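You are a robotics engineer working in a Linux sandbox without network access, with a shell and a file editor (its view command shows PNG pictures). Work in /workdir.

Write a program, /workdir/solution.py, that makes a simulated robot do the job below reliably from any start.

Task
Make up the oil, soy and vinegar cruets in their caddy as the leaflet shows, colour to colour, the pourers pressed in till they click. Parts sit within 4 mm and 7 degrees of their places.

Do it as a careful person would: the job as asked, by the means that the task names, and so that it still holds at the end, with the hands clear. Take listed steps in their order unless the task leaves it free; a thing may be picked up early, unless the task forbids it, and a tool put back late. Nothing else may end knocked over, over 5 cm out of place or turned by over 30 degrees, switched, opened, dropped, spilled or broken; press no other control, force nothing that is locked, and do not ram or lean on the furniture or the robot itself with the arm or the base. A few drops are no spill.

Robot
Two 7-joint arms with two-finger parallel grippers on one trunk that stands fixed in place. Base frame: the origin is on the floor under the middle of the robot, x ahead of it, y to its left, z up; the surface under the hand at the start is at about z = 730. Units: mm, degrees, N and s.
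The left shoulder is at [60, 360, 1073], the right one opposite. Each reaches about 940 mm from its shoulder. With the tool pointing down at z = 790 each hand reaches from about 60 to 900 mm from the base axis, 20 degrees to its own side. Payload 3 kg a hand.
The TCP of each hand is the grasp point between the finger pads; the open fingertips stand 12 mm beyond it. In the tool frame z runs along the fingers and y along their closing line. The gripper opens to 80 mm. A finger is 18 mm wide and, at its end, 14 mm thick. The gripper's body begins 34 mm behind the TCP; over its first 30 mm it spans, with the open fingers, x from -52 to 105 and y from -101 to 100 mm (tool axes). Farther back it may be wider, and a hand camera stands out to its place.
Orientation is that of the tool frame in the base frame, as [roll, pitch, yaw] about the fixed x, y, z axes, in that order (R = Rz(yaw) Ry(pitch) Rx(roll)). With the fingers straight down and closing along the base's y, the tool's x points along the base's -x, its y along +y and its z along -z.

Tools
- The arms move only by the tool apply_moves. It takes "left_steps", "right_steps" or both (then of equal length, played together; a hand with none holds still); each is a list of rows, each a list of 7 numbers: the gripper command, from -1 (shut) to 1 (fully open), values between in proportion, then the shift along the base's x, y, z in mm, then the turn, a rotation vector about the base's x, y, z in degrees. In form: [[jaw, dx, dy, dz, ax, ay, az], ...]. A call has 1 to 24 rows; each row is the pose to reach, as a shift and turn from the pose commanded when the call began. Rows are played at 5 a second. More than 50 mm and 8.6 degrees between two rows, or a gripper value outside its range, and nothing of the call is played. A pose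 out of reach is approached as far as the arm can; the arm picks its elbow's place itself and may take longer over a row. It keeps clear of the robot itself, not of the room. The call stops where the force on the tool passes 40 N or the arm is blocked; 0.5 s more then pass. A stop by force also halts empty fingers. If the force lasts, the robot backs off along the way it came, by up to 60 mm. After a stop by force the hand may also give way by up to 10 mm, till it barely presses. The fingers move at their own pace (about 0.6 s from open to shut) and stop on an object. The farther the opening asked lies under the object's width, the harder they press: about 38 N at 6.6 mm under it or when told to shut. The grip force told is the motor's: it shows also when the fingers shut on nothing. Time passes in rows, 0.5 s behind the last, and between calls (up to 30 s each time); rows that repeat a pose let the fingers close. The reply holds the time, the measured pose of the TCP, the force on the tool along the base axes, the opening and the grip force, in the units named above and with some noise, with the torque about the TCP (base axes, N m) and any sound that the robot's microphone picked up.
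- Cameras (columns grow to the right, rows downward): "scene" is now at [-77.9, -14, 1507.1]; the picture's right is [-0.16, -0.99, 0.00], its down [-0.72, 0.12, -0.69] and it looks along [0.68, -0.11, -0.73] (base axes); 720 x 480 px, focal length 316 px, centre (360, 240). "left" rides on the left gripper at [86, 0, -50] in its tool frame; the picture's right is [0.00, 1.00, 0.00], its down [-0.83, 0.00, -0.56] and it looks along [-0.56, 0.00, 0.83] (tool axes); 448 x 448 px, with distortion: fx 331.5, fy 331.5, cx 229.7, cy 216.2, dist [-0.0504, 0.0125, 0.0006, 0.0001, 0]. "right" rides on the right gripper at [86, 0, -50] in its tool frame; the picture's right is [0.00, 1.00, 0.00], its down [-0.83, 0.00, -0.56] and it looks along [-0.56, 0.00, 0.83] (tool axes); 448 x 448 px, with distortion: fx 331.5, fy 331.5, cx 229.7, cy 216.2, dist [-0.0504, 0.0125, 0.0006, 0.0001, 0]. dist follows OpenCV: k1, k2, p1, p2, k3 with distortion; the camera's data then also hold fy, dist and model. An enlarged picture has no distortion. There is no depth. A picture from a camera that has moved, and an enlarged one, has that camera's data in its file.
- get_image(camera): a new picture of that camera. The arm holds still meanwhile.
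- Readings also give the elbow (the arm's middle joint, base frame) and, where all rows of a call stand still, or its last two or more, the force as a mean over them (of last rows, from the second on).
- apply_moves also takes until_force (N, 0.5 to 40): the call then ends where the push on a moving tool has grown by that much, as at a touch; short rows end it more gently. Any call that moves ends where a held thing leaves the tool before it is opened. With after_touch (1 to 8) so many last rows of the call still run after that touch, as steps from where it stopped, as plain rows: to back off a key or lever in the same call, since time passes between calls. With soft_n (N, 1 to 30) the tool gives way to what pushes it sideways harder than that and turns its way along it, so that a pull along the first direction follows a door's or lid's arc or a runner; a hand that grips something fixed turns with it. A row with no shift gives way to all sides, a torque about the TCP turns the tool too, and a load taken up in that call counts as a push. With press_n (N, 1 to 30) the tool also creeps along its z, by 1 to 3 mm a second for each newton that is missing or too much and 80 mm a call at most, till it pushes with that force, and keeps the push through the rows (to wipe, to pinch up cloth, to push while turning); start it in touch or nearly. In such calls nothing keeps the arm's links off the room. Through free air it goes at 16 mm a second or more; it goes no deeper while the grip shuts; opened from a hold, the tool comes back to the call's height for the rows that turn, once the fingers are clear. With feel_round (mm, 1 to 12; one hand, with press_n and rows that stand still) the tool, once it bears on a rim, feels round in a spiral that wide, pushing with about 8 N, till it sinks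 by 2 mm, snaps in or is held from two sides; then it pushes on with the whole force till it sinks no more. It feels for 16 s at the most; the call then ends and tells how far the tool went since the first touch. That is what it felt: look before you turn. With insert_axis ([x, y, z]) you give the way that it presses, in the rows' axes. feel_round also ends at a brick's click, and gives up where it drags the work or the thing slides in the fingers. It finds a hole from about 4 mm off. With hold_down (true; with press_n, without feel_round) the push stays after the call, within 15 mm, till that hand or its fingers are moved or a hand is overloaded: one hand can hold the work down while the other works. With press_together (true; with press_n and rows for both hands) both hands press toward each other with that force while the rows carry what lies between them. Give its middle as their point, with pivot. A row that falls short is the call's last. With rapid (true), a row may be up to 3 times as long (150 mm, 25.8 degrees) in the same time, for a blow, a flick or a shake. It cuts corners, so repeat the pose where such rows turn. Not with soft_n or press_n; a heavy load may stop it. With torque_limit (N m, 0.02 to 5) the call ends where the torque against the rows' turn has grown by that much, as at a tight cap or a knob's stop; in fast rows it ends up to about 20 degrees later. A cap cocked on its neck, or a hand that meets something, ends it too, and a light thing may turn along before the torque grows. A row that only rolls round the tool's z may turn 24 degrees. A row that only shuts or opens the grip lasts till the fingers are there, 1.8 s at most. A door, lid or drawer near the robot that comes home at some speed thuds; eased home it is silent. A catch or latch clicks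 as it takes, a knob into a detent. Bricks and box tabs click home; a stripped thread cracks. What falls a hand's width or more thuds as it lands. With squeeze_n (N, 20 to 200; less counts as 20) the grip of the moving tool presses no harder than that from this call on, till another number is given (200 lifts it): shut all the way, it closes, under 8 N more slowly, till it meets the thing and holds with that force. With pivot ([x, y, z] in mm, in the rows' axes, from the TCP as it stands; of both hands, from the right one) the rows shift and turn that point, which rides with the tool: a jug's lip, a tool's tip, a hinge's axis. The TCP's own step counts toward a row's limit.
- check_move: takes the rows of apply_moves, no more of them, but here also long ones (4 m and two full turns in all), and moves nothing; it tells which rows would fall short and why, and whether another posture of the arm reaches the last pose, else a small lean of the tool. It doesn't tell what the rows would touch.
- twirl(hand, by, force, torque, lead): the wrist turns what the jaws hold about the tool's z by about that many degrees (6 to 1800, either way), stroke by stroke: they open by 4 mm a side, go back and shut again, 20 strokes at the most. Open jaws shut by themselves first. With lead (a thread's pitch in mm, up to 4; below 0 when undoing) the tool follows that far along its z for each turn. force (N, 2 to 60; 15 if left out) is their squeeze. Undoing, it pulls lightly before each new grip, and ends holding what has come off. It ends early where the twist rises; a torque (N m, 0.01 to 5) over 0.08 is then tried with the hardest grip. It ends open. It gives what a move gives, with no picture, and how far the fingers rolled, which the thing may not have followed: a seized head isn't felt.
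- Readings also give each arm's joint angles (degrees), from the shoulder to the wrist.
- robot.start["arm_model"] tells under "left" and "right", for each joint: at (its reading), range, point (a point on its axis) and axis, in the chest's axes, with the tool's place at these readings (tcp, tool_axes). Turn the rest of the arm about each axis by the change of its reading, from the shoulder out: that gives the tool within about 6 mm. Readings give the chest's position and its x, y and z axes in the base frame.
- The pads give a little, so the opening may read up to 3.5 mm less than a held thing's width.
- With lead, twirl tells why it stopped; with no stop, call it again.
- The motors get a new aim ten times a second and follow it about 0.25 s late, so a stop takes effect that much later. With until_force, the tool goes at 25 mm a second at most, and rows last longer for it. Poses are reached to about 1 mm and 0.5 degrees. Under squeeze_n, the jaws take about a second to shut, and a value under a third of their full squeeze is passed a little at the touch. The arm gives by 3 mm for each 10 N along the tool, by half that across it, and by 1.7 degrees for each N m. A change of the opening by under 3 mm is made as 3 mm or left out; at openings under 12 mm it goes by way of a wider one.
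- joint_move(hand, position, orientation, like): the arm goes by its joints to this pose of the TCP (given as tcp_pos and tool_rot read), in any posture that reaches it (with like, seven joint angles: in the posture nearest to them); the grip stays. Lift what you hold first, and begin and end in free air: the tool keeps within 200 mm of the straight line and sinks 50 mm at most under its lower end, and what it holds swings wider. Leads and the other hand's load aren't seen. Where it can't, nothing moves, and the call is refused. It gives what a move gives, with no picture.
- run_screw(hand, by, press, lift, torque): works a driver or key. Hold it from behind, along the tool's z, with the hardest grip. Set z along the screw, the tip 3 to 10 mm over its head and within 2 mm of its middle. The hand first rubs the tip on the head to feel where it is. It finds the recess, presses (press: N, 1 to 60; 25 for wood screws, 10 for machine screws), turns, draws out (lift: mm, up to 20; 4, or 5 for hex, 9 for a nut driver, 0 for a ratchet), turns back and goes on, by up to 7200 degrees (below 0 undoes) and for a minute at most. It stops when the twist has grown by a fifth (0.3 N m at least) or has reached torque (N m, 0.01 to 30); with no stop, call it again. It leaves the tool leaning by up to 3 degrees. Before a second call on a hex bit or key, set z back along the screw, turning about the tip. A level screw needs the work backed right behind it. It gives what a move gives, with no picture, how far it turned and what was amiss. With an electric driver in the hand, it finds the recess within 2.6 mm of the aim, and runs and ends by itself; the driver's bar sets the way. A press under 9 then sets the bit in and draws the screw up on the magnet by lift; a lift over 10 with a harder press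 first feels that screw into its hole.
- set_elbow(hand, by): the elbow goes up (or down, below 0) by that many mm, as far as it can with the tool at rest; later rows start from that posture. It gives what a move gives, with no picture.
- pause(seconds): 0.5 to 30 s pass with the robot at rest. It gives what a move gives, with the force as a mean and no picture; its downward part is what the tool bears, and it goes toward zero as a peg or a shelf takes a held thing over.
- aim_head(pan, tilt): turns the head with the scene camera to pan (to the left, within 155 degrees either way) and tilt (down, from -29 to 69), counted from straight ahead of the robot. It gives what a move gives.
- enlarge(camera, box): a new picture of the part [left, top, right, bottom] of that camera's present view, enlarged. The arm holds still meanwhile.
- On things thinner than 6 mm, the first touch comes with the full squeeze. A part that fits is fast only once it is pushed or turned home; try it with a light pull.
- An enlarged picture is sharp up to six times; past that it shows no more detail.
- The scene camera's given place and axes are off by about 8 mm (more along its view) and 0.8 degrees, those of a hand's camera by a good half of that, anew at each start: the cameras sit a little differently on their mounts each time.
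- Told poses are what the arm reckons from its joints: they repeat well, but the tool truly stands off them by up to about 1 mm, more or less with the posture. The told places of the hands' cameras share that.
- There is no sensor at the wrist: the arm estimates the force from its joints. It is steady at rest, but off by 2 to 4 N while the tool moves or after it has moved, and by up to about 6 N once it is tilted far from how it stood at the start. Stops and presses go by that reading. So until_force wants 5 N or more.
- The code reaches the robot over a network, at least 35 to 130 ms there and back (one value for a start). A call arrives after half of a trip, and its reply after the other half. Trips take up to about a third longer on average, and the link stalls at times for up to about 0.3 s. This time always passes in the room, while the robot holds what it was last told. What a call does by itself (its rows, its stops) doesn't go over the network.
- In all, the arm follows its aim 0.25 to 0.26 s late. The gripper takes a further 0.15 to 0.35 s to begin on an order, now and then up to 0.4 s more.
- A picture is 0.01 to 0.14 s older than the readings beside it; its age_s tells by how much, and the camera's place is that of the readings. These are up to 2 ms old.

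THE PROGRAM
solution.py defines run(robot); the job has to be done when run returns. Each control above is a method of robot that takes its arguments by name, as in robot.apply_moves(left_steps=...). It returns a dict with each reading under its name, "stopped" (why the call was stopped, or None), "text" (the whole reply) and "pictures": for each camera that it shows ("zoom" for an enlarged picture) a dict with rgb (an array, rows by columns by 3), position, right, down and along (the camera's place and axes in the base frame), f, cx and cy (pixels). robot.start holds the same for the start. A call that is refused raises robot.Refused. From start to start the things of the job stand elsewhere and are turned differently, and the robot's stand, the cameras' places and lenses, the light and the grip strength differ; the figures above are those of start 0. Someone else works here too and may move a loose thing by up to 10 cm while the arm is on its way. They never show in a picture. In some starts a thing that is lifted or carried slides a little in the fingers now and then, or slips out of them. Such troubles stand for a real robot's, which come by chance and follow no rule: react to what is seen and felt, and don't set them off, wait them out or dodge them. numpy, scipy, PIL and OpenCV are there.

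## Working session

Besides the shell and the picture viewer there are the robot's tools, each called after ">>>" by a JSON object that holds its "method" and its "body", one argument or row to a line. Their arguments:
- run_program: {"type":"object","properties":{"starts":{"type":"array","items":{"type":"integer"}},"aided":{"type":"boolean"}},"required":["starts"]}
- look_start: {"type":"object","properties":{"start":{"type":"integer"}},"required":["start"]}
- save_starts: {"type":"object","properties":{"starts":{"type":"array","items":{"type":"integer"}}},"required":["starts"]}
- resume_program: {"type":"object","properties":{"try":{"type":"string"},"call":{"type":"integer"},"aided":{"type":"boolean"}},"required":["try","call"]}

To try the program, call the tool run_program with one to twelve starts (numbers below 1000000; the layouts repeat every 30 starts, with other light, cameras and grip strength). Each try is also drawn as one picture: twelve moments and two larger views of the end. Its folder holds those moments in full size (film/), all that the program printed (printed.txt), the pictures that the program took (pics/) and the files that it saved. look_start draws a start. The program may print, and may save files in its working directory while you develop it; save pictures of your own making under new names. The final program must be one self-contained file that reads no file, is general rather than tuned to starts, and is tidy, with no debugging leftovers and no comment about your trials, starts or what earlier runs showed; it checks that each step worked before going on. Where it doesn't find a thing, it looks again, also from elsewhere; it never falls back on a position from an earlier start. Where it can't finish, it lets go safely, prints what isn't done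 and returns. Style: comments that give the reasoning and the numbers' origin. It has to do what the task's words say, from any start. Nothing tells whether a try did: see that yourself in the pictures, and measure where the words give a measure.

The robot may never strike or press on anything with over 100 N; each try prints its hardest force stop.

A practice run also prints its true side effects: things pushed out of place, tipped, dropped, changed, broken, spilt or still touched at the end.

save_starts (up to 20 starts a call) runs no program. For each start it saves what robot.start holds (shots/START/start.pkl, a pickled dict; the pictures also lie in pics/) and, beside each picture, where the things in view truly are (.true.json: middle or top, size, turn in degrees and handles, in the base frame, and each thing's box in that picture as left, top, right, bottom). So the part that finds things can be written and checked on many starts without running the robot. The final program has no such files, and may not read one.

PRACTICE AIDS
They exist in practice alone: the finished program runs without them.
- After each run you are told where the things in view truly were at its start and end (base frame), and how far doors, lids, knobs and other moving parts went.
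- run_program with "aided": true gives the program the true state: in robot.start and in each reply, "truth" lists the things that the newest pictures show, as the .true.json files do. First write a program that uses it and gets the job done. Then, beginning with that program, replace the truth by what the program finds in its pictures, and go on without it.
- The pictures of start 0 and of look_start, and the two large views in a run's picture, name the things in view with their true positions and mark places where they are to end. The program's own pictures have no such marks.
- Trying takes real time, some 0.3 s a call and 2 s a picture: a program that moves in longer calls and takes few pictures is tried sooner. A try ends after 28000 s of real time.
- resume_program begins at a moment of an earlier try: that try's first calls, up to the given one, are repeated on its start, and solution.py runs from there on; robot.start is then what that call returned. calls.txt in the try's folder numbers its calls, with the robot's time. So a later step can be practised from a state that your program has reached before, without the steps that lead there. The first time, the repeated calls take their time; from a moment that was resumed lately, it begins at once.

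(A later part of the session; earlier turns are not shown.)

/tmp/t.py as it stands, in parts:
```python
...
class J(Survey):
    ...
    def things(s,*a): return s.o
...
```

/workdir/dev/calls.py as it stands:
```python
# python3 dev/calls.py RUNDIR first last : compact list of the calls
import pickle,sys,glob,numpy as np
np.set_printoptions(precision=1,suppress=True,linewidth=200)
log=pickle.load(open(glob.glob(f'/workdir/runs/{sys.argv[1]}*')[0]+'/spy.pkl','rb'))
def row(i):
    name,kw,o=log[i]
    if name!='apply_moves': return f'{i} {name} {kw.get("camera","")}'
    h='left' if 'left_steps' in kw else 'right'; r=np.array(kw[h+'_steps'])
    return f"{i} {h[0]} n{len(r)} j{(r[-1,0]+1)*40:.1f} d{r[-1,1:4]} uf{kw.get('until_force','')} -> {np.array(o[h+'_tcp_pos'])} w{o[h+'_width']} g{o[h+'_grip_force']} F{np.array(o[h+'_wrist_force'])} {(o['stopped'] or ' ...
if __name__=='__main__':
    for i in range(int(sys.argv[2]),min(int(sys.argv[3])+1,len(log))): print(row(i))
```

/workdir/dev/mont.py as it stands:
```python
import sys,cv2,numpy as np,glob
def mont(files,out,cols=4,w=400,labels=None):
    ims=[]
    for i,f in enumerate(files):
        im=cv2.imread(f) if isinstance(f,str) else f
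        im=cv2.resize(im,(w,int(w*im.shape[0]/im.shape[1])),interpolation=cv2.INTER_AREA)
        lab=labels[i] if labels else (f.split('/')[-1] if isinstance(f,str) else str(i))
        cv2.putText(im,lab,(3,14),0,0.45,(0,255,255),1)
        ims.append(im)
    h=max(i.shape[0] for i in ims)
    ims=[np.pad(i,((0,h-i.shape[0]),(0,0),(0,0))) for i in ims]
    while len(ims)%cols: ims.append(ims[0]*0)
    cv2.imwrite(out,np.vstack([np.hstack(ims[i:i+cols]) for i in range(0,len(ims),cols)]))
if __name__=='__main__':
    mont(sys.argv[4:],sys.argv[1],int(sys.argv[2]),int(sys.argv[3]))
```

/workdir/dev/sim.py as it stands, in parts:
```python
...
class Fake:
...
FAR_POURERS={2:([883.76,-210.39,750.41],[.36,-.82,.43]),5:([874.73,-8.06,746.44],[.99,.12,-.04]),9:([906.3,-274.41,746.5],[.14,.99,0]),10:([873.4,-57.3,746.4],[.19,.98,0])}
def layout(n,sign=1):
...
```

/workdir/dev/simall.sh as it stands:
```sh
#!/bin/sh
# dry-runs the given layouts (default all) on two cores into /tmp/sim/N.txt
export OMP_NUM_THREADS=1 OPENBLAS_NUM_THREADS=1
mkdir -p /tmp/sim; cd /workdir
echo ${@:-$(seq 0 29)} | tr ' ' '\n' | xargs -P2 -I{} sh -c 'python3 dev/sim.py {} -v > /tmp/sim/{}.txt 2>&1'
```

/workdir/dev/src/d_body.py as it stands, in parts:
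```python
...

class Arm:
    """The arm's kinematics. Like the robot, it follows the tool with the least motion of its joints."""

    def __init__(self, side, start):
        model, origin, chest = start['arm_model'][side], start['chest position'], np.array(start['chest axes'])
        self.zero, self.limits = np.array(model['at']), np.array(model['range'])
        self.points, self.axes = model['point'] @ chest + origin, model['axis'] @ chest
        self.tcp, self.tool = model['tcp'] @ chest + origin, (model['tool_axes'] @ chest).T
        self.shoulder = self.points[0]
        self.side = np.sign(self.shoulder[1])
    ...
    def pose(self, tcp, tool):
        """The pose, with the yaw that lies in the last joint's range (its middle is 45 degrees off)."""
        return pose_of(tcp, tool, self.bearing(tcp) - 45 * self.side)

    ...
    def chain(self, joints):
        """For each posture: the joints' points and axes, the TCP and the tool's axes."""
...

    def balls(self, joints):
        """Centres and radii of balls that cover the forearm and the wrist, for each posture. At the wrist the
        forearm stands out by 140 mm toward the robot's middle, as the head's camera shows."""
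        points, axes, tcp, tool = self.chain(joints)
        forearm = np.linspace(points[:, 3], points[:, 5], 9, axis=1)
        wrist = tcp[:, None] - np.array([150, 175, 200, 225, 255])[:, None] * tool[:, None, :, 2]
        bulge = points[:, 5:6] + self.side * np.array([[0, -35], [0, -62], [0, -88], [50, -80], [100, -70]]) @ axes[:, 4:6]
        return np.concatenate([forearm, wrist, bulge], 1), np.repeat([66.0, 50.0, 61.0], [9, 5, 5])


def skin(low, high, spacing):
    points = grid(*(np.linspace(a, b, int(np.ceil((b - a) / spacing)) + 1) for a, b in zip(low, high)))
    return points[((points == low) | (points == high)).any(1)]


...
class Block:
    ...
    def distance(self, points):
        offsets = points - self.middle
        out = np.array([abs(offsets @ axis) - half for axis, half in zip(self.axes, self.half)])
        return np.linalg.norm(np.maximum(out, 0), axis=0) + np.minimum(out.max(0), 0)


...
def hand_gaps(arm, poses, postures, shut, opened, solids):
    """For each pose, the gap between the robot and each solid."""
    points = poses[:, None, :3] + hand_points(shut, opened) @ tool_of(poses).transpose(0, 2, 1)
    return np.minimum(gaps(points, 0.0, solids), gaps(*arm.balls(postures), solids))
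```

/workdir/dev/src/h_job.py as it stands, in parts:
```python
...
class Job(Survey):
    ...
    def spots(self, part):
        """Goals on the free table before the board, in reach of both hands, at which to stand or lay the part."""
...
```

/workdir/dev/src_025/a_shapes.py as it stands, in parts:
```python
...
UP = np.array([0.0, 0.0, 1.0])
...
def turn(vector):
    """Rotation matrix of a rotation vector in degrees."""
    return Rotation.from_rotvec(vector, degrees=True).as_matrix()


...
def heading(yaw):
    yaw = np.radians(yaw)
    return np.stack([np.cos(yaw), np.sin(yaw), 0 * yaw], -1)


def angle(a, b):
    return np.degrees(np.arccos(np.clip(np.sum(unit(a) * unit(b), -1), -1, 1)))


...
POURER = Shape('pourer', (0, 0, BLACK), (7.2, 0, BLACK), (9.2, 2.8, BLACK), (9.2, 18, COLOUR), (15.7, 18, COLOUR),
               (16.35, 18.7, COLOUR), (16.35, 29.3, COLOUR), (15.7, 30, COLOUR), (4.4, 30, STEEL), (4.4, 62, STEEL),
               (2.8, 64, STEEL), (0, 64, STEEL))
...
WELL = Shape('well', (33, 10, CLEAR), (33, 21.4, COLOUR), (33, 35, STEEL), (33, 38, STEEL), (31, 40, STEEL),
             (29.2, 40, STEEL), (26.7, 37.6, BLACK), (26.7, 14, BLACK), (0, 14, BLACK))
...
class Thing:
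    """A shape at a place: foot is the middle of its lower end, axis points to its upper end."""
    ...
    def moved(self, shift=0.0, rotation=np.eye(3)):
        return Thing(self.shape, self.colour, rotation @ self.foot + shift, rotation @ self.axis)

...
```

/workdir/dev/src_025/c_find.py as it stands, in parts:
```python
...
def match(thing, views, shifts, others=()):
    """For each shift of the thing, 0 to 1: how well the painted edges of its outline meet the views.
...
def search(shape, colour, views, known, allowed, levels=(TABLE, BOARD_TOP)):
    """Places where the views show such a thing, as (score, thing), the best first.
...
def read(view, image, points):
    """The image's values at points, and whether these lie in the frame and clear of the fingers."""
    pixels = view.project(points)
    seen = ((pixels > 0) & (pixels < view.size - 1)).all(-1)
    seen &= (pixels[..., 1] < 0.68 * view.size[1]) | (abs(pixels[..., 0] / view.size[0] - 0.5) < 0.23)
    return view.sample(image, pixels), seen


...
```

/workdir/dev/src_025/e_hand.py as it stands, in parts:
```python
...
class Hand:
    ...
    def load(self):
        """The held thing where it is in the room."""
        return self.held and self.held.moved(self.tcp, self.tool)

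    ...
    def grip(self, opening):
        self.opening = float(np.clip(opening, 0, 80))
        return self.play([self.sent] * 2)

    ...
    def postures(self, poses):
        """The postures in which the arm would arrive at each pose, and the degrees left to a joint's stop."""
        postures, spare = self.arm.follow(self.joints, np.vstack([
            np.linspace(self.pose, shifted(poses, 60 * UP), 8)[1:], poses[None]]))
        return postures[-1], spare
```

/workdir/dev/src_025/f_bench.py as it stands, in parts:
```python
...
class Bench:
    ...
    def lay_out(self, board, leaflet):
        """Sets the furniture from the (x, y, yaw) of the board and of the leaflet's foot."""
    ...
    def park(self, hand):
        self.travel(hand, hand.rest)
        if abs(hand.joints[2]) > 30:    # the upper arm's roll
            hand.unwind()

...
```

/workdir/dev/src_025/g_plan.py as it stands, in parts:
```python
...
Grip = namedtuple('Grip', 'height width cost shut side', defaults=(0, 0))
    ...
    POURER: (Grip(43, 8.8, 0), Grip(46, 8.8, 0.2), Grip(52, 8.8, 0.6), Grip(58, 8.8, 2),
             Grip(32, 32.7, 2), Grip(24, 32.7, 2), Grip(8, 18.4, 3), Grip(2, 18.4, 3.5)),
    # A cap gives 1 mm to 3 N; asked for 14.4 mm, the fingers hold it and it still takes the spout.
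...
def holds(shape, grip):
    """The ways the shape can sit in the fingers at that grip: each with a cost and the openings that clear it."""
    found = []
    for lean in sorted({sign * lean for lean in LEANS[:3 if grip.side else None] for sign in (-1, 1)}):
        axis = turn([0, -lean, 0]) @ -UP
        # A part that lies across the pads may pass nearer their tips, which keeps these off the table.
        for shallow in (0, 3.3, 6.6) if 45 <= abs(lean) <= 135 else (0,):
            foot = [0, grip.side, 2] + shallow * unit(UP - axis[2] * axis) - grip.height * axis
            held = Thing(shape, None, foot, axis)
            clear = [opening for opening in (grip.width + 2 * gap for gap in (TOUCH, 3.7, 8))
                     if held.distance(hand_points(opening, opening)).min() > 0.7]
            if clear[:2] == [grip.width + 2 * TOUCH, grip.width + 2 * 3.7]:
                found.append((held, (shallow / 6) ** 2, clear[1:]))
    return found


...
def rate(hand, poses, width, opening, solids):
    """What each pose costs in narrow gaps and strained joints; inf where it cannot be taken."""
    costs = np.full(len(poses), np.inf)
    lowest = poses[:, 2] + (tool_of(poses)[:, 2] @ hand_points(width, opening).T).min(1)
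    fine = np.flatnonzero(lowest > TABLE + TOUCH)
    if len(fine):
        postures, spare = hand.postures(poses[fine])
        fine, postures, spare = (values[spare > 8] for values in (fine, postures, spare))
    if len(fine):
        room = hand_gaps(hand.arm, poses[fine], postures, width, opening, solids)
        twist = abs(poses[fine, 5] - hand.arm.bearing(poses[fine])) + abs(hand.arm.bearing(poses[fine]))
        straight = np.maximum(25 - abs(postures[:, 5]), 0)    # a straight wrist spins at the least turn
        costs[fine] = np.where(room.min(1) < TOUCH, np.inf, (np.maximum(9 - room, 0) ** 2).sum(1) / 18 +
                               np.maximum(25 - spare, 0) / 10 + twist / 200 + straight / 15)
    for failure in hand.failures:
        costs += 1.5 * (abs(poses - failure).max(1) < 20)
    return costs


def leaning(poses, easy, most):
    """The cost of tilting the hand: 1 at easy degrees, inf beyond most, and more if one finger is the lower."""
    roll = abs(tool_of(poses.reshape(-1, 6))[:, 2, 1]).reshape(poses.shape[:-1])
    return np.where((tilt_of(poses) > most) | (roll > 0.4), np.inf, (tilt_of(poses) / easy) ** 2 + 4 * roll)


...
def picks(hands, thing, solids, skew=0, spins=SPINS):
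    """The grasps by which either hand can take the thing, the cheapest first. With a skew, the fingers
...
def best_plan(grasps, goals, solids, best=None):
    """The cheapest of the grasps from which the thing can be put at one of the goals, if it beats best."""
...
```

```bash
cd /workdir; head -30 /tmp/sim/5.txt | cut -c1-150; cat dev/sim.py; grep -n -E "pourer: |cruet: " runs/025_start5/printed.txt | head -5 | cut -c1-150; grep -E "DBG found" runs/025_start5/printed.txt | head -12
```

```text
start 5: parts 12 placed 10 moves 13 {'move': 324, 'unwind': 8} spare 8 cpu 281 leaflet False
    DBG early red pourer [874.73  -8.06 746.44] 20.7 None
    DBG early green pourer [ 669.   -222.    758.35] 4.0 4.0
    DBG early black cap [774.  -27.  757.5] 5.9 5.9
    DBG early black cap [ 819.  -244.   757.5] 1.8 1.8
    DBG early black cap [ 720.  -241.   757.5] 2.8 2.8
    Setback: there is no way to take the red pourer
    Setback: there is no way to take the red pourer
    Setback: there is no way to take the red pourer
    Setback: there is no way to take the red pourer
    Setback: there is no way to take the red pourer
    Setback: there is no way to take the red pourer
    DBG red cruet: seat left cost 0.2 (132, 26.4, 0, 0, 0) 42.4 lean 0 [728. 426. 876.   0.   0.   0.]
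    DBG green cruet: seat left cost 0.2 (132, 26.4, 0, 0, 0) 42.4 lean 0 [782. 282. 876.   0.   0.   0.]
    DBG blue cruet: seat left cost 0.3 (132, 26.4, 0, 0, 0) 42.4 lean 0 [555. 189. 876.   0.  -0. -15.]
    DBG red ring: seat left cost 2.4 (14.5, 9.6, 0, 0, 15.65) 17.0 lean 0 [ 524.93 -159.07  758.5     0.     -0.    -45.  ]
    DBG green ring: seat right cost 2.4 (14.5, 9.6, 0, 0, 15.65) 17.0 lean 0 [ 580.   -378.65  758.5     0.      0.      0.  ]
    DBG blue ring: seat right cost 4.6 (14.5, 9.6, 0, 0, 15.65) 17.0 lean 0 [ 495.35 -377.6   753.44   26.     -0.    -90.  ]
    Setback: there is no way to take the red pourer
    Setback: there is no way to take the red pourer
    Setback: there is no way to take the red pourer
    Setback: there is no way to take the red pourer
    DBG green pourer: move left cost 4.1 (43, 8.8, 0, 0, 0) 24.8 lean 70 [ 658.68 -216.51  763.53   -9.39  -17.66  -28.  ]
    DBG green pourer: seat right cost 0.7 (43, 8.8, 0, 0, 0) 24.8 lean 0 [438.   0. 775.   0.   0.  45.]
    DBG blue pourer: move right cost 7.4 (24, 32.7, 2, 0, 0) 48.7 lean 57 [ 644.03 -324.2   764.33   22.92   23.74  136.  ]
    DBG blue pourer: seat left cost 0.7 (43, 8.8, 0, 0, 0) 24.8 lean 0 [ 438. -160.  775.    0.   -0.  -60.]
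    Setback: there is no way to take the red pourer
    Setback: there is no way to take the red pourer
    Setback: there is no way to take the red pourer
    Setback: there is no way to take the red pourer
# kinematic dry run of the job on a true layout, with perfect sight:  python3 dev/sim.py 0 1 2 [-v]
exec(open('/workdir/dev/dv.py').read())
import io,contextlib,traceback
class Fake:
    class Refused(Exception): pass
    def __init__(s,n):
        s.start=pickle.load(open(f'/workdir/shots/{n}/start.pkl','rb'))
        s.arm={h:Arm(h,s.start) for h in('left','right')}; s.j={h:np.array(s.start[h+'_joint angles']) for h in s.arm}; s.w={h:80. for h in s.arm}
        s.calls=Counter(); s.worst=(99,None); s.minspare=99; s.job=None
    def reply(s):
        o={'stopped':None,'heard':'snap'}
        for h,a in s.arm.items():
            _,_,t,R=a.chain(s.j[h][None])
            o.update({h+'_tcp_pos':t[0],h+'_tool_rot':Rotation.from_matrix(R[0]).as_euler('xyz',degrees=True),h+'_joint angles':s.j[h],h+'_width':s.w[h],h+'_grip_force':5})
        return o
    def apply_moves(s,left_steps=None,right_steps=None,**k):
        s.calls['move']+=1
        h='left' if left_steps else 'right'; r=np.array(left_steps or right_steps); a=s.arm[h]
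        hand=s.job.hands[h=='right']
        _,_,t,R=a.chain(s.j[h][None])
        P=pose_of(t+r[:,1:4],turn(r[:,4:])@R[0],hand.pose[5])
        post,spare=a.follow(s.j[h],P[:,None]); s.j[h]=post[-1,0]
        if spare[0]<s.minspare: s.minspare=spare[0]
        if spare[0]<0: print('  LIMIT',h,spare,P[-1],s.j[h])
        w=(r[-1,0]+1)*40
        s.w[h]=hand.grasp.grip.width if w==0 and hand.grasp else w; hand.sent=hand.pose
        return s.reply()
    def joint_move(s,hand,position,orientation,like):
        s.calls['unwind']+=1; a=s.arm[hand]; _,_,t,R=a.chain(np.array(like)[None])
        goal=a.pose(np.array(position),Rotation.from_euler('xyz',orientation,degrees=True).as_matrix())
        s.j[hand]=a.follow(np.array(like),np.linspace(a.pose(t[0],R[0]),goal,12)[:,None])[0][-1,0]
        return s.reply()
FAR_POURERS={2:([883.76,-210.39,750.41],[.36,-.82,.43]),5:([874.73,-8.06,746.44],[.99,.12,-.04]),9:([906.3,-274.41,746.5],[.14,.99,0]),10:([873.4,-57.3,746.4],[.19,.98,0])}
def layout(n,sign=1):
    T=truth(n); get=lambda name:[t for t in T if name in t['name']]
    c=get('caddy')[0]['centre'] if get('caddy') else np.array(get('green tr')[0]['centre'])+[230,765,0]; b=[c[0]+20,c[1],745]; L=get('leaflet')
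    wells=[Thing(WELL,k,[c[0],c[1]+d,742]) for k,d in zip(COLOURS,(88,0,-88))]
    leaf=np.array([L[0]['centre'][0]-96.5,L[0]['centre'][1],90+L[0]['yaw']]) if L else np.r_[b[:2]+np.array({1:(178,-280),2:(180,-336),4:(180,-280),7:(176,-280),11:(184,-312)}.get(n,(174,-300))),0]
    parts=[]; bc=np.array(b,float)
    for shape,name in((CRUET,'cruet'),(RING,'ring'),(POURER,'pourer'),(CAP,'cap')):
        for i,t in enumerate([t for t in get(name) if 'leaflet' not in t['name']]):
            m=np.array(t['centre'],float); ax=UP
            col='black' if shape is CAP else COLOURS[('oil','soy','vinegar').index(t['name'].split()[0])] if shape is CRUET else COLOURS[i]
            out=(m-bc)[:2]/BOARD_HALF; out=np.eye(3)[abs(out).argmax()]*np.sign(out[abs(out).argmax()])
            if shape is POURER: ax=heading(t['yaw']+180)*np.sin(np.radians(t['tilt']))+UP*np.cos(np.radians(t['tilt'])); m[2]+=.35
            elif t['tilt']>80:
                ax=heading(t['yaw']+90); ax=ax*(sign if shape is CAP else np.sign(ax@out)); m[2]=730+shape.radius
            elif t['tilt']>3: ax=np.cos(np.radians(t['tilt']))*UP+np.sin(np.radians(t['tilt']))*out
            elif shape is CAP: m[2]+=.5
            if shape is POURER and m[0]>860 and n in FAR_POURERS: m,ax=map(np.array,FAR_POURERS[n]); ax=unit(ax)
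            parts.append(Thing(shape,col,m-ax*shape.length/2,ax))
    return wells,np.array([b[0],b[1],0.]),leaf,parts,bool(L)
def fit(things,*a,**k): return [1.0]*len(things)
def match(*a,**k): return np.ones(1),1.0
Hand.look=lambda s:s.view()
Hand.zoom=lambda s,*a:s.view()
Job.update=lambda s,*v:None
Job.gauge=lambda s,h:None
Job.refined=lambda s,p,v,r:(1.0,p)
def dry(n,verbose=False,sign=1):
    R=Fake(n); J=R.job=Job(R); wells,board,leaf,parts,hasL=layout(n,sign)
    def set_out(shift):
        J.sweep(0); J.wells=wells; J.lay_out(board,leaf); J.parts=parts
        for h in J.hands: J.tour(h)
    J.set_out=set_out
    buf=io.StringIO(); t=time.process_time()
    with contextlib.redirect_stdout(buf):
        try: J.work()
        except Exception: traceback.print_exc(file=buf)
    L=buf.getvalue().splitlines()
    moves=[l for l in L if ': seat' in l or ': move' in l]
    print(f'start {n}: parts {len(parts)+len(J.placed)} placed {len(J.placed)} moves {len(moves)} {dict(R.calls)} spare {R.minspare:.0f} cpu {time.process_time()-t:.0f} leaflet {hasL}')
    seen=set()
    for l in L:
        hard=l in moves and float(l.split('cost ')[1].split()[0])>9
        if (verbose and not l.startswith('  DBG')) or hard or ('DBG' not in l and l not in seen): print('   ',l[:200]); seen.add(l)
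    return J
if __name__=='__main__':
    for a in sys.argv[1:]:
        if a[0]!='-': dry(int(a),'-v' in sys.argv,-1 if '-s' in sys.argv else 1); sys.stdout.flush()
43:DBG red pourer: move right cost 21.0 (24, 32.7, 2, 0, 0) 40.1 lean 135 [864.65  -8.22 755.34  -0.54 -40.11 190.86]
50:DBG red cruet: seat left cost 0.2 (132, 26.4, 0, 0, 0) 42.4 lean 0 [727.16 423.71 876.    -0.01  -0.01   0.  ]
59:DBG green cruet: seat left cost 0.2 (132, 26.4, 0, 0, 0) 42.4 lean 0 [781.47 279.13 875.99  -0.    -0.     0.  ]
70:DBG blue cruet: seat left cost 0.3 (132, 26.4, 0, 0, 0) 42.4 lean 0 [553.75 188.02 875.99  -0.01  -0.   -15.  ]
131:DBG red pourer: move right cost 5.1 (46, 8.8, 0.2, 0, 0) 24.8 lean 57 [428.7  -16.6  751.33  32.99  -0.53  89.08]
  DBG found red ring 0.90 [ 536. -148.  748.] tilt 0
  DBG found green ring 0.91 [ 579. -363.  748.] tilt 0
  DBG found blue ring 0.89 [ 510. -372.  744.] tilt 27
  DBG found red pourer 0.84 [877.  -7. 746.] tilt 90
  DBG found green pourer 0.79 [ 669. -223.  758.] tilt 90
  DBG found blue pourer 0.82 [ 648. -329.  758.] tilt 90
  DBG found red cruet 0.68 [728. 424. 812.] tilt 0
  DBG found green cruet 0.56 [783. 283. 812.] tilt 0
  DBG found blue cruet 0.54 [554. 188. 812.] tilt 0
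  DBG found black cap 0.91 [773. -27. 758.] tilt 0
  DBG found black cap 0.87 [ 818. -244.  758.] tilt 0
  DBG found black cap 0.86 [ 720. -241.  758.] tilt 0
```

```bash
cd /workdir; export OMP_NUM_THREADS=1 OPENBLAS_NUM_THREADS=1; cat > /tmp/g3.py <<'E'
exec(open('/workdir/dev/dv.py').read())
import re
for run in sorted(glob.glob('/workdir/runs/02[45]_start*')):
    t=open(run+'/printed.txt').read()
    m=re.search(r'DBG board (\[.*?\]) leaflet (\[.*?\]) wells (\[.*?\]) (\[.*?\]) (\[.*?\])',t)
    board,leaf,*W=[np.array(g.strip('[]').split(),float) for g in m.groups()]
    log=pickle.load(open(run+'/spy.pkl','rb'))
    arms={h:Arm(h,log[0][2]) for h in ('left','right')}
    wells=[Thing(WELL,None,w) for w in W]
    best=(99,)
    for c,(n,kw,o) in enumerate(log):
        if n!='apply_moves': continue
        h='left' if 'left_steps' in kw else 'right'
        B,R=arms[h].balls(np.array(o[h+'_joint angles'])[None])
        g=np.array([w.distance(B[0])-R for w in wells]).min(0)
        if g.min()<best[0]: best=(g.min().round(1),g.argmin(),c,h,B[0,g.argmin()],g[14:].round(0))
    print(run.split('/')[-1],best)
E
python3 /tmp/g3.py
```

```text
024_start11 (np.float64(33.9), np.int64(8), 45, 'right', array([ 651.32, -169.91, 1217.32]), array([39., 39., 40., 49., 72.]))
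024_start12 (np.float64(33.8), np.int64(7), 588, 'left', array([ 680.05,  118.91, 1099.35]), array([46., 40., 39., 39., 43.]))
024_start14 (np.float64(25.5), np.int64(13), 482, 'right', array([566.2 ,  61.73, 832.67]), array([81., 81., 80., 81., 81.]))
024_start22 (np.float64(21.6), np.int64(13), 76, 'right', array([609.61,  48.72, 821.19]), array([75., 81., 81., 81., 81.]))
024_start28 (np.float64(33.8), np.int64(7), 69, 'right', array([ 686.3 , -227.92, 1069.64]), array([48., 44., 40., 39., 40.]))
024_start8 (np.float64(33.8), np.int64(8), 85, 'left', array([ 723.06,  147.48, 1087.91]), array([41., 39., 39., 43., 56.]))
025_start1 (np.float64(30.6), np.int64(13), 339, 'right', array([569.26, -18.51, 833.73]), array([81., 81., 81., 81., 81.]))
025_start12 (np.float64(21.8), np.int64(16), 97, 'left', array([656.3 , 105.68, 863.18]), array([39., 30., 22., 39., 45.]))
025_start2 (np.float64(26.0), np.int64(13), 440, 'right', array([566.38, -16.81, 832.39]), array([81., 81., 81., 81., 81.]))
025_start20 (np.float64(33.8), np.int64(6), 547, 'left', array([ 638.19,  148.05, 1112.91]), array([48., 44., 40., 39., 41.]))
025_start23 (np.float64(21.9), np.int64(16), 94, 'right', array([649.16, -42.77, 863.  ]), array([35., 27., 22., 41., 46.]))
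025_start3 (np.float64(30.8), np.int64(16), 91, 'right', array([644.73,  -6.4 , 873.84]), array([39., 41., 31., 40., 51.]))
025_start4 (np.float64(33.8), np.int64(8), 143, 'left', array([ 712.06,  104.14, 1064.96]), array([41., 39., 42., 48., 66.]))
025_start5 (np.float64(-6.8), np.int64(16), 119, 'right', array([636.69, -12.16, 834.6 ]), array([18.,  4., -7., 26., 52.]))
025_start6 (np.float64(33.8), np.int64(8), 58, 'right', array([ 717.24,  -94.6 , 1090.5 ]), array([41., 39., 39., 46., 61.]))
025_start9 (np.float64(33.8), np.int64(7), 479, 'right', array([ 674.04, -324.59, 1115.67]), array([44., 44., 40., 39., 41.]))
```

```bash
cd /workdir; export OMP_NUM_THREADS=1 OPENBLAS_NUM_THREADS=1; python3 - <<'E'
p='dev/src/d_body.py'; s=open(p).read()
old=s[s.index('    def balls(self, joints):'):s.index('def skin(')]
new='''    def balls(self, joints):
        """Centres and radii of balls that cover the forearm and the wrist, for each posture."""
        points, axes, tcp, tool = self.chain(joints)
        forearm = np.linspace(points[:, 3], points[:, 5], 9, axis=1)
        wrist = tcp[:, None] - np.array([150, 175, 200, 225, 255])[:, None] * tool[:, None, :, 2]
        frame = self.side * np.stack([axes[:, 4], -axes[:, 5], np.cross(axes[:, 4], axes[:, 5])], 1)
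        bulge = points[:, 5:6] + BULGE[:, :3] @ frame
        return np.concatenate([forearm, wrist, bulge], 1), np.r_[np.full(9, 66.0), np.full(5, 50.0), BULGE[:, 3]]


'''
s=s.replace(old,new)
s=s.replace('''class Arm:
''','''# The forearm ends in a drum, 110 mm thick, that stands out by 130 mm toward the robot's middle (as the head's
# camera shows it). Balls that cover it: from the wrist's centre back, inward and across, and their radius.
BULGE = np.array([(0, 35, 0, 58), (0, 68, 0, 58), (50, 75, 0, 55), (100, 65, 0, 55),
                  *((x, 102, y, 27) for x, y, _ in 30 * heading(np.arange(0, 360, 30)))])


class Arm:
''')
open(p,'w').write(s)
E
python3 /tmp/g.py | grep -E "gap -?[0-9]\.|gap -"; python3 /tmp/g3.py | grep start5 | cut -c1-250; dev/simall.sh 5 23; dev/simsum.sh 5 23
```

```text
    top [ 703.04 -158.79  943.  ] gap -4.5 22 link5 coords [ 47.34 100.66  21.96]
    top [ 703.04 -158.79  943.  ] gap -2.2 22 link5 coords [49.38 94.03 17.38]
    top [652.58 119.17 943.  ] gap -7.0 15 link5 coords [ 18.85 -67.36  47.4 ]
    top [652.58 119.17 943.  ] gap -1.4 15 link5 coords [ 29.82 -58.44  47.16]
    top [ 652.97 -208.21  896.  ] gap -6.4 24 link5 coords [  5.3  110.27  48.08]
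    top [ 652.97 -208.21  896.  ] gap -6.4 24 link5 coords [  3.58 111.11  48.16]
025_start5 (np.float64(-4.8), np.int64(23), 119, 'right', array([646.34,  -5.28, 803.69]), array([21.,  4., 33., 57., 42., 30., 15.,  2., -2., -5.,  4., 18., 32., 41., 45., 46.]))
 1 start 5: parts 12 placed 10 moves 13 {'move': 324, 'unwind': 8} spare 8 cpu 230 leaflet False
18     Setback: there is no way to take the red pourer
 1 start 23: parts 12 placed 12 moves 18 {'move': 373, 'unwind': 4} spare 11 cpu 149 leaflet True
    DBG red pourer: move right cost 22.2 (32, 32.7, 2, 0, 0) 71.2 lean 57 [864.95 -24.28 754.63   8.54 -31.88 195.  ]
    DBG blue pourer: move right cost 16.3 (24, 32.7, 2, 0, 0) 71.2 lean 90 [ 821.88 -477.    763.65   -0.     -0.    -16.  ]
```

```bash
cd /workdir; python3 dev/calls.py 025_start5 112 124 | cut -c1-160; sed -n 42,49p runs/025_start5/printed.txt | cut -c1-150; cat > /tmp/g4.py <<'E'
exec(open('/workdir/dev/dv.py').read())
log=pickle.load(open('/workdir/runs/025_start5/spy.pkl','rb'))
o=log[119][2]; arm=Arm('right',log[0][2]); P,A,tcp,tool=arm.chain(np.array(o['right_joint angles'])[None])
print(o['right_joint angles'],P[0,5],A[0,5],tcp,o['right_tcp_pos'])
F=arm.side*np.array([A[0,4],-A[0,5],np.cross(A[0,4],A[0,5])])
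for y in (-58,30):
    rim=np.array([653,y,782])+31*heading(np.arange(0,360,20)); L=(rim-P[0,5])@F.T
    print(y,np.c_[np.hypot(L[:,0],L[:,2]),L[:,1]].round().tolist())
E
python3 /tmp/g4.py
```

```text
112 get_image right
113 enlarge right
114 r n24 j40.1 d[ 28.7 -16.3  42.6] uf -> [837.4   2.8 895.5] w40.2 g0.1 F[-1.2  0.9 -1.6]  
115 r n20 j40.1 d[ 27.2 -11.4   0.1] uf -> [864.9  -8.4 896.4] w40.2 g0.0 F[-0.2  1.2 -2. ]  
116 r n7 j40.1 d[  -0.1    0.1 -102.3] uf -> [864.6  -8.  793.8] w40.2 g0.1 F[ 0.   1.8 -2.1]  
117 enlarge right
118 r n2 j40.1 d[ 0.7  0.3 -8. ] uf -> [865.4  -8.4 786.1] w40.2 g0.1 F[ 0.1  0.3 -2. ]  
119 r n8 j40.1 d[ -0.    0.2 -30.6] uf7 -> [865.   -7.7 755.7] w40.2 g0.2 F[-0.1  0.  -1.9]  
120 r n2 j0.0 d[0. 0. 0.] uf -> [865.   -7.7 755.6] w31.6 g34.6 F[-0.2  0.1 -1.9]  
121 r n4 j0.0 d[-0.4  0.2 25.3] uf -> [864.6  -7.4 780.6] w31.6 g33.8 F[-0.4  2.1 -2.2]  
122 enlarge right
123 r n4 j0.0 d[-0.3  0.2 81.4] uf -> [865.2  -7.2 862.1] w31.6 g33.8 F[ 1.5  0.9 -1.1]  
124 r n24 j0.0 d[-363.2   14.6   -0. ] uf -> [501.4   6.4 861.9] w31.6 g34.0 F[ 0.2 -0.5 -1.4]  
  DBG inspect red pourer 0.75 [873.33  -8.14 746.54] [ 0.99  0.13 -0.09] moved [-2.75  0.33  0.18]
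DBG red pourer: move right cost 21.0 (24, 32.7, 2, 0, 0) 40.1 lean 135 [864.65  -8.22 755.34  -0.54 -40.11 190.86]
  DBG hover 0.81 [ 0.73  0.32 -0.  ]
  DBG width 31.6 34.6 32.7
  DBG gauge 0.73 [-0.49  0.73  0.6 ] 0.1
  DBG gauge 0.68 [-4.09  0.29  4.11] 0.1
  DBG put [438.5   32.   746.35] [-0. -1.  0.] [438.49   9.78 754.62 -44.96  -0.06  89.97] False [ 0.21  0.22 -0.12]
  DBG inspect red cruet 0.85 [727.17 423.7  812.  ] [-0.  0.  1.] moved [-0.94 -1.68 -0.01]
[29.2, 86.7, -12.8, 36.0, -19.3, 23.9, -143.0] [686.48 -71.15 876.85] [-0.57  0.67 -0.48] [[865.14  -6.7  756.29]] [865.0, -7.7, 755.7]
-58 [[78.0, 56.0], [74.0, 64.0], [69.0, 73.0], [64.0, 83.0], [59.0, 91.0], [55.0, 97.0], [55.0, 100.0], [58.0, 100.0], [64.0, 97.0], [71.0, 91.0], [78.0, 83.0], [83.0, 73.0], [86.0, 64.0], [88.0, 56.0], [87.0, 50.0], [86.0, 47.0], [84.0, 47.0], [81.0, 50.0]]
30 [[78.0, 115.0], [80.0, 123.0], [79.0, 132.0], [75.0, 142.0], [69.0, 150.0], [60.0, 156.0], [50.0, 159.0], [40.0, 159.0], [33.0, 156.0], [31.0, 150.0], [32.0, 142.0], [37.0, 132.0], [42.0, 123.0], [48.0, 115.0], [54.0, 109.0], [61.0, 106.0], [68.0, 105.0], [73.0, 109.0]]
```

```bash
cd /workdir; export OMP_NUM_THREADS=1 OPENBLAS_NUM_THREADS=1; cat > /tmp/p5.py <<'E'
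import sys
src=open('/workdir/dev/sim.py').read().split("if __name__")[0]; exec(src)
n=5
R=Fake(n); J=R.job=Job(R); wells,board,leaf,parts,hasL=layout(n)
J.wells=wells; J.lay_out(board,leaf); J.parts=parts
for h in J.hands: J.park(h)
part=[p for p in parts if p.shape is POURER and p.colour=='red'][0]
solids=J.blocks+J.things(part)
LEANS=tuple(range(40,150,5)); holds.cache_clear()
for skew in (0,15,-15,30,-30,45,-45):
    G=picks(J.hands,part,solids,skew,np.arange(0,360,5.))
    print(skew,len(G))
    for g in G[:4]:
        post,spare=g.hand.postures(g.pose[None]); room=hand_gaps(g.hand.arm,g.pose[None],post,g.grip.width,g.opening,solids)[0]
        print('   ',g.hand.side,round(g.cost,1),g.grip.height,round(angle(g.held.axis,-UP)),g.pose,spare.round(),np.sort(room)[:3].round(1),np.argsort(room)[:3])
E
python3 /tmp/p5.py
```

```text
0 2
    right 12.8 24 130 [865.84  -9.14 754.94   4.54 -37.43 186.91] [11.] [2.2 5.1 5.9] [ 1  8 24]
    right 15.9 24 130 [865.71  -9.15 751.64   4.54 -37.43 186.91] [10.] [1.6 1.9 3.5] [ 8  1 24]
15 0
-15 0
30 0
-30 0
45 0
-45 0
```

```bash
cd /workdir; export OMP_NUM_THREADS=1 OPENBLAS_NUM_THREADS=1; grep -h "DBG inspect red pourer" runs/02*_start{5,23,10,2,9}/printed.txt | grep -E "\[ ?(8[6-9]|9)" | cut -c1-100; cat > /tmp/p5.py <<'E'
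import sys
src=open('/workdir/dev/sim.py').read().split("if __name__")[0]; exec(src)
n=int(sys.argv[1]); rng=np.random.default_rng(1)
R=Fake(n); J=R.job=Job(R); wells,board,leaf,parts,hasL=layout(n)
J.wells=wells; J.parts=parts; J.lay_out(board,leaf)
for h in J.hands: J.park(h)
part0=[p for p in parts if p.shape is POURER and p.colour=='red'][0]
L0=LEANS
for k in range(5):
    J.lay_out(board+np.r_[rng.normal(0,.7,2),0],leaf+np.r_[rng.normal(0,1.5,2),0])
    part=part0.moved(-part0.middle).moved(part0.middle+np.r_[rng.normal(0,1.5,2),0],turn(rng.normal(0,3)*UP))
    solids=J.blocks+J.things(part0); goals=[g for g in J.spots(part0) if g.thing.tilt]; out=[]
    for LEANS,spins in ((L0,np.arange(0,360,7.5)),(tuple(range(45,140,5)),np.arange(0,360,5.))):
        holds.cache_clear(); plan=None; t=time.process_time()
        for skew in (0,15,-15,30,-30,45,-45):
            plan=best_plan(picks(J.hands,part,solids,skew,spins),goals,solids,plan)
        out.append(plan and (round(plan.cost,1),plan.hand.side,plan.grip.height,round(angle(plan.held.axis,-UP)),round(plan.opening))); out.append(round(time.process_time()-t))
    print(n,part.middle-part0.middle,out,flush=True)
E
(timeout 570 python3 /tmp/p5.py 5 > /tmp/o5.txt & timeout 570 python3 /tmp/p5.py 10 > /tmp/o10.txt; wait); cat /tmp/o5.txt /tmp/o10.txt
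```

```text
  DBG inspect red pourer 0.75 [873.33  -8.14 746.54] [ 0.99  0.13 -0.09] moved [-2.75  0.33  0.18]
  DBG inspect red pourer 0.70 [865.92 -23.66 746.35] [-0.51 -0.86 -0.  ] moved [-0.76  0.67 -0.01]
  DBG inspect red pourer 0.64 [873.37 -57.34 746.5 ] [0.19 0.98 0.01] moved [-0.32  0.6  -3.24]
  DBG inspect red pourer 0.73 [ 883.36 -208.15  750.84] [ 0.37 -0.82  0.43] moved [-0.31  0.74 -0.22
  DBG inspect red pourer 0.74 [ 905.09 -273.85  746.36] [0.13 0.99 0.  ] moved [-1.61  0.8   0.  ]
  DBG inspect red pourer 0.04 [ 903.08 -276.92  746.35] [-0.01  1.   -0.  ] moved [-2.   -3.07 -0.01
  DBG inspect red pourer 0.76 [ 990.53 -280.99  746.37] [-0.42  0.91  0.  ] moved [-1.57  0.18  0.01
  DBG inspect red pourer 0.78 [ 990.5  -281.16  746.36] [-0.42  0.91  0.  ] moved [-0.02 -0.17 -0.  
  DBG inspect red pourer 0.74 [ 990.58 -281.05  746.36] [-0.42  0.91  0.  ] moved [ 0.08  0.11 -0.  
  DBG inspect red pourer 0.75 [ 990.57 -281.01  746.37] [-0.42  0.91  0.  ] moved [-0.01  0.04  0.  
  DBG inspect red pourer 0.76 [ 990.73 -280.88  746.37] [-0.42  0.91  0.  ] moved [ 0.16  0.14 -0.  
  DBG inspect red pourer 0.74 [ 990.52 -281.11  746.36] [-0.42  0.91  0.  ] moved [-0.21 -0.23 -0.  
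  DBG inspect red pourer 0.85 [ 988.9  -280.74  748.19] [-0.42  0.91  0.02] moved [-1.62  0.37  1.83
  DBG inspect red pourer 0.86 [ 989.03 -280.8   748.18] [-0.42  0.91  0.02] moved [ 0.13 -0.07 -0.01
  DBG inspect red pourer 0.86 [ 989.08 -280.81  748.03] [-0.42  0.91  0.02] moved [ 0.05 -0.01 -0.15
  DBG inspect red pourer 0.86 [ 989.07 -280.93  748.09] [-0.42  0.91  0.02] moved [-0.01 -0.12  0.06
  DBG inspect red pourer 0.85 [ 988.91 -280.8   748.11] [-0.42  0.91  0.02] moved [-0.16  0.13  0.02
  DBG inspect red pourer 0.85 [ 988.91 -280.74  748.09] [-0.42  0.91  0.02] moved [-0.    0.06 -0.02
  DBG inspect red pourer 0.87 [ 989.11 -280.83  748.2 ] [-0.42  0.91  0.02] moved [ 0.2  -0.09  0.12
  DBG inspect red pourer 0.84 [ 989.18 -280.83  747.96] [-0.42  0.91  0.02] moved [ 0.07 -0.01 -0.25
  DBG inspect red pourer 0.86 [ 989.17 -280.73  748.18] [-0.42  0.91  0.02] moved [-0.01  0.11  0.22
  DBG inspect red pourer 0.86 [ 989.01 -280.86  748.19] [-0.42  0.91  0.02] moved [-0.15 -0.14  0.01
  DBG inspect red pourer 0.86 [ 988.85 -280.86  748.14] [-0.42  0.91  0.02] moved [-0.16 -0.   -0.05
5 [1.36 0.67 0.  ] [None, 5, (np.float64(21.8), 'right', 24, 130, 40), 10]
5 [ 0.82 -1.1   0.  ] [None, 4, None, 10]
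5 [-1.17 -0.39  0.  ] [None, 4, (np.float64(22.3), 'right', 24, 130, 40), 10]
5 [-2.83 -0.26  0.  ] [None, 4, (np.float64(19.6), 'right', 24, 125, 40), 10]
5 [-0.57  3.06  0.  ] [None, 4, (np.float64(19.6), 'right', 24, 130, 40), 10]
10 [1.36 0.67 0.  ] [None, 5, None, 11]
10 [ 0.82 -1.1   0.  ] [(np.float64(25.9), 'right', 52, 120, 31), 5, (np.float64(25.9), 'right', 52, 120, 31), 10]
10 [-1.17 -0.39  0.  ] [(np.float64(25.7), 'right', 52, 120, 31), 5, (np.float64(25.7), 'right', 52, 120, 31), 10]
10 [-2.83 -0.26  0.  ] [(np.float64(22.8), 'right', 52, 120, 24), 5, (np.float64(22.8), 'right', 52, 120, 24), 10]
10 [-0.57  3.06  0.  ] [(np.float64(25.8), 'right', 52, 120, 31), 5, (np.float64(25.8), 'right', 52, 120, 31), 10]
```

```bash
cd /workdir; ls runs/025_start9/ runs/025_start9/film | head -40; grep -v DBG runs/025_start9/printed.txt | uniq -c | cut -c1-200 | head -20; python3 dev/calls.py 025_start9 56 70 | cut -c1-150; sed -n 14,26p runs/025_start9/printed.txt | cut -c1-150
```

```text
runs/025_start9/:
calls.txt
film
film.png
pics
printed.txt
solution.py
spy.pkl

runs/025_start9/film:
00_0s.png
01_25s.png
02_63s.png
03_88s.png
04_208s.png
05_276s.png
06_389s.png
07_481s.png
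08_672s.png
09_827s.png
10_1084s.png
11_1146s.png
      1 Setback: the red pourer is not under the fingers
     17 Setback: there is no way to take the red pourer
      1 Not done: the pourer of the red set is not in its place.
      1 Not done: the cap of the red set is not in its place.
      1 cpu 412 s
56 r n15 j80.0 d[ 83.9  44.8 -78.7] uf -> [ 716.8 -316.8  931.2] w80.1 g0.1 F[-1.7  0.1  0. ]  
57 enlarge right
58 r n24 j80.0 d[121.5  34.7  -9.4] uf -> [ 839.1 -282.3  922.6] w80.1 g0.0 F[-0.3  1.3  0.2]  
59 r n3 j80.0 d[ 5.1  1.6 -0.6] uf -> [ 843.8 -280.3  921.2] w80.1 g0.0 F[-1.9  1.5  0.8]  
60 get_image right
61 enlarge right
62 r n14 j80.0 d[  8.6  51.  -67.2] uf -> [ 852.7 -229.4  854.6] w80.1 g0.2 F[-1.6  2.3  1.8]  
63 get_image right
64 enlarge right
65 r n15 j24.8 d[ 51.9 -24.1 -60.3] uf -> [ 903.8 -253.5  794. ] w24.4 g0.1 F[-0.4  1.6  0.1]  
66 r n2 j24.8 d[ 0.2 -0.  -3.3] uf -> [ 904.8 -253.5  791. ] w24.4 g0.1 F[-0.9  1.6  1.1]  
67 enlarge right
68 r n5 j24.8 d[ 0.3  0.1 45.2] uf -> [ 905.1 -253.3  835.6] w24.4 g0.0 F[-2.1  2.8 -0.1]  
69 r n7 j24.8 d[  0.2   0.1 206.5] uf -> [ 904.3 -253.4 1042.5] w24.4 g0.1 F[-1.3  0.8  2.3]  
70 r n24 j24.8 d[-71.  -27.3 -40.6] uf -> [ 833.5 -280.5 1002. ] w24.4 g0.0 F[-1.2 -0.4  0.3]  
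DBG early red pourer [ 906.7  -274.65  746.36] 19.5 None
DBG early green pourer [ 658.   -499.14  758.35] 4.2 4.2
DBG early blue pourer [ 714.31 -701.85  750.69] 3.6 3.6
DBG early black cap [ 761.46 -441.58  757.5 ] 1.7 1.7
DBG early black cap [ 726.35 -519.62  757.5 ] 1.7 1.7
DBG early black cap [ 715.98 -576.37  757.5 ] 5.0 5.0
  DBG inspect red pourer 0.74 [ 905.09 -273.85  746.36] [0.13 0.99 0.  ] moved [-1.61  0.8   0.  ]
DBG red pourer: move right cost 19.2 (52, 8.8, 0.6, 0, 0) 24.8 lean 90 [ 904.37 -253.59  754.31   -2.86  -22.32  -97.32]
  DBG hover 0.00 [ 0.04 -0.01  0.  ]
Setback: the red pourer is not under the fingers
DBG early red pourer [ 905.09 -273.85  746.36] 20.7 None
  DBG inspect red pourer 0.04 [ 903.08 -276.92  746.35] [-0.01  1.   -0.  ] moved [-2.   -3.07 -0.01]
  DBG found red pourer 0.70 [ 992. -283.  746.] tilt 90
```

```bash
cd /workdir; for d in runs/02[1245]_start*; do python3 - $d <<'E'
import sys,re
t=open(sys.argv[1]+'/printed.txt').read().split('\n'); k=0; out=[]
for l in t:
    if re.match(r'DBG .*: (seat|move)',l): k+=1
    if 'not under the' in l or 'not where it was' in l or 'slipped' in l or 'have missed' in l: out.append(f'{k}:{l[13:45]}')
print(sys.argv[1][5:],k,out[:5])
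E
done
```

```text
021_start0 14 ['11:black cap has slipped out of the', '13:black cap has slipped out of the']
022_start10 17 ['17:black cap is not where it was se', '17:black cap is not where it was se', '17:black cap is not where it was se', '17:black cap is not where it was se']
022_start11 20 []
022_start12 14 ['1:red pourer has slipped out of th']
022_start7 19 ['11:green pourer is not under the fi']
024_start11 20 ['2:red cruet is not under the finge']
024_start12 17 ['13:blue pourer has slipped out of t', '17:black cap is not where it was se']
024_start14 23 ['16:blue pourer is not under the fin']
024_start22 19 []
024_start28 28 ['14:red pourer has slipped out of th', '18:green pourer is not under the fi', '19:green pourer has slipped out of ']
024_start8 17 []
025_start1 17 []
025_start12 17 []
025_start2 19 ['6:red ring is not under the finger']
025_start20 20 []
025_start23 22 []
025_start3 18 []
025_start4 18 []
025_start5 22 []
025_start6 18 []
025_start9 14 ['1:red pourer is not under the fing']
```

```bash
cd /workdir; export OMP_NUM_THREADS=1 OPENBLAS_NUM_THREADS=1; cat > /tmp/p5.py <<'E'
import sys,inspect as _i
src=open('/workdir/dev/sim.py').read().split("if __name__")[0]; exec(src)
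FAR_POURERS[23]=([865.92,-23.66,746.35],[-.51,-.86,0])
n=int(sys.argv[1])
R=Fake(n); J=R.job=Job(R); wells,board,leaf,parts,hasL=layout(n)
J.wells=wells; J.parts=parts; J.lay_out(board,leaf)
for h in J.hands: J.park(h)
part0=[p for p in parts if p.shape is POURER and p.colour=='red'][0]
G=open('/workdir/dev/src/g_plan.py').read()
class Shrunk:
    def __init__(s,o,by): s.middle,s.size=o.middle,o.size; s.distance=lambda p:o.distance(p)+by
variants={'base':[], 'spare4':[('spare > 8','spare > 4')], 'wells':[], 'leaf':[], 'shallow':[('(0, 3.3, 6.6)','(0, 3.3, 6.6, 9)')],
 'grips':[('Grip(24, 32.7, 2),','Grip(24, 32.7, 2), Grip(20, 32.7, 2), Grip(28, 32.7, 2), Grip(16, 32.7, 2),')], 'roll':[('roll > 0.4','roll > 0.6')]}
part=part0.moved(np.array([3.,0,0]))
for name,reps in variants.items():
    g=G
    for a,b in reps: assert a in g; g=g.replace(a,b)
    exec(g); LEANS=tuple(range(45,140,5))
    solids=J.blocks+J.things(part0)
    if name=='wells': solids=[Shrunk(s,3) if s in wells else s for s in solids]
    if name=='leaf': solids=[Shrunk(s,3) if s is J.leaflet else s for s in solids]
    out=[]
    for skew in (0,15,-15,30,-30,45,-45):
        P=picks(J.hands,part,solids,skew,np.arange(0,360,5.))
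        if P: out.append((skew,len(P),P[0].hand.side[0],round(float(P[0].cost),1),P[0].grip.height,round(angle(P[0].held.axis,-UP))))
    print(n,name,out,flush=True)
E
(timeout 570 python3 /tmp/p5.py 5 > /tmp/o5.txt; timeout 300 python3 /tmp/p5.py 23 > /tmp/o23.txt) & timeout 570 python3 /tmp/p5.py 10 > /tmp/o10.txt; wait; cat /tmp/o5.txt /tmp/o10.txt /tmp/o23.txt | tr -d "'" | cut -c1-200
```

```text
5 base [(0, 2, r, 11.5, 2, 125)]
5 spare4 [(0, 3, r, 11.5, 2, 125)]
5 wells [(0, 2, r, 11.5, 2, 125)]
5 leaf [(0, 3, r, 11.5, 2, 125)]
5 shallow [(0, 12, r, 10.6, 2, 120), (-15, 5, l, 13.1, 2, 125)]
5 grips [(0, 8, r, 10.8, 16, 125), (-15, 4, r, 16.1, 16, 125)]
5 roll [(0, 2, r, 11.5, 2, 125)]
10 base []
10 spare4 [(-30, 1, r, 16.5, 52, 120)]
10 wells []
10 leaf []
10 shallow [(-15, 1, r, 13.3, 46, 125), (-45, 3, r, 18.0, 58, 130)]
10 grips []
10 roll []
23 base [(-30, 18, r, 13.0, 24, 50), (-45, 16, r, 11.9, 32, 55)]
23 spare4 [(-30, 20, r, 13.0, 24, 50), (-45, 22, r, 11.9, 32, 55)]
23 wells [(-30, 18, r, 13.0, 24, 50), (-45, 16, r, 11.9, 32, 55)]
23 leaf [(-30, 18, r, 13.0, 24, 50), (-45, 16, r, 11.9, 32, 55)]
23 shallow [(-15, 6, r, 10.2, 52, 60), (-30, 38, r, 11.8, 58, 60), (-45, 28, r, 11.9, 32, 55)]
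23 grips [(-30, 27, r, 13.0, 24, 50), (-45, 26, r, 11.9, 32, 55)]
23 roll [(-30, 18, r, 13.0, 24, 50), (-45, 16, r, 11.9, 32, 55)]
```

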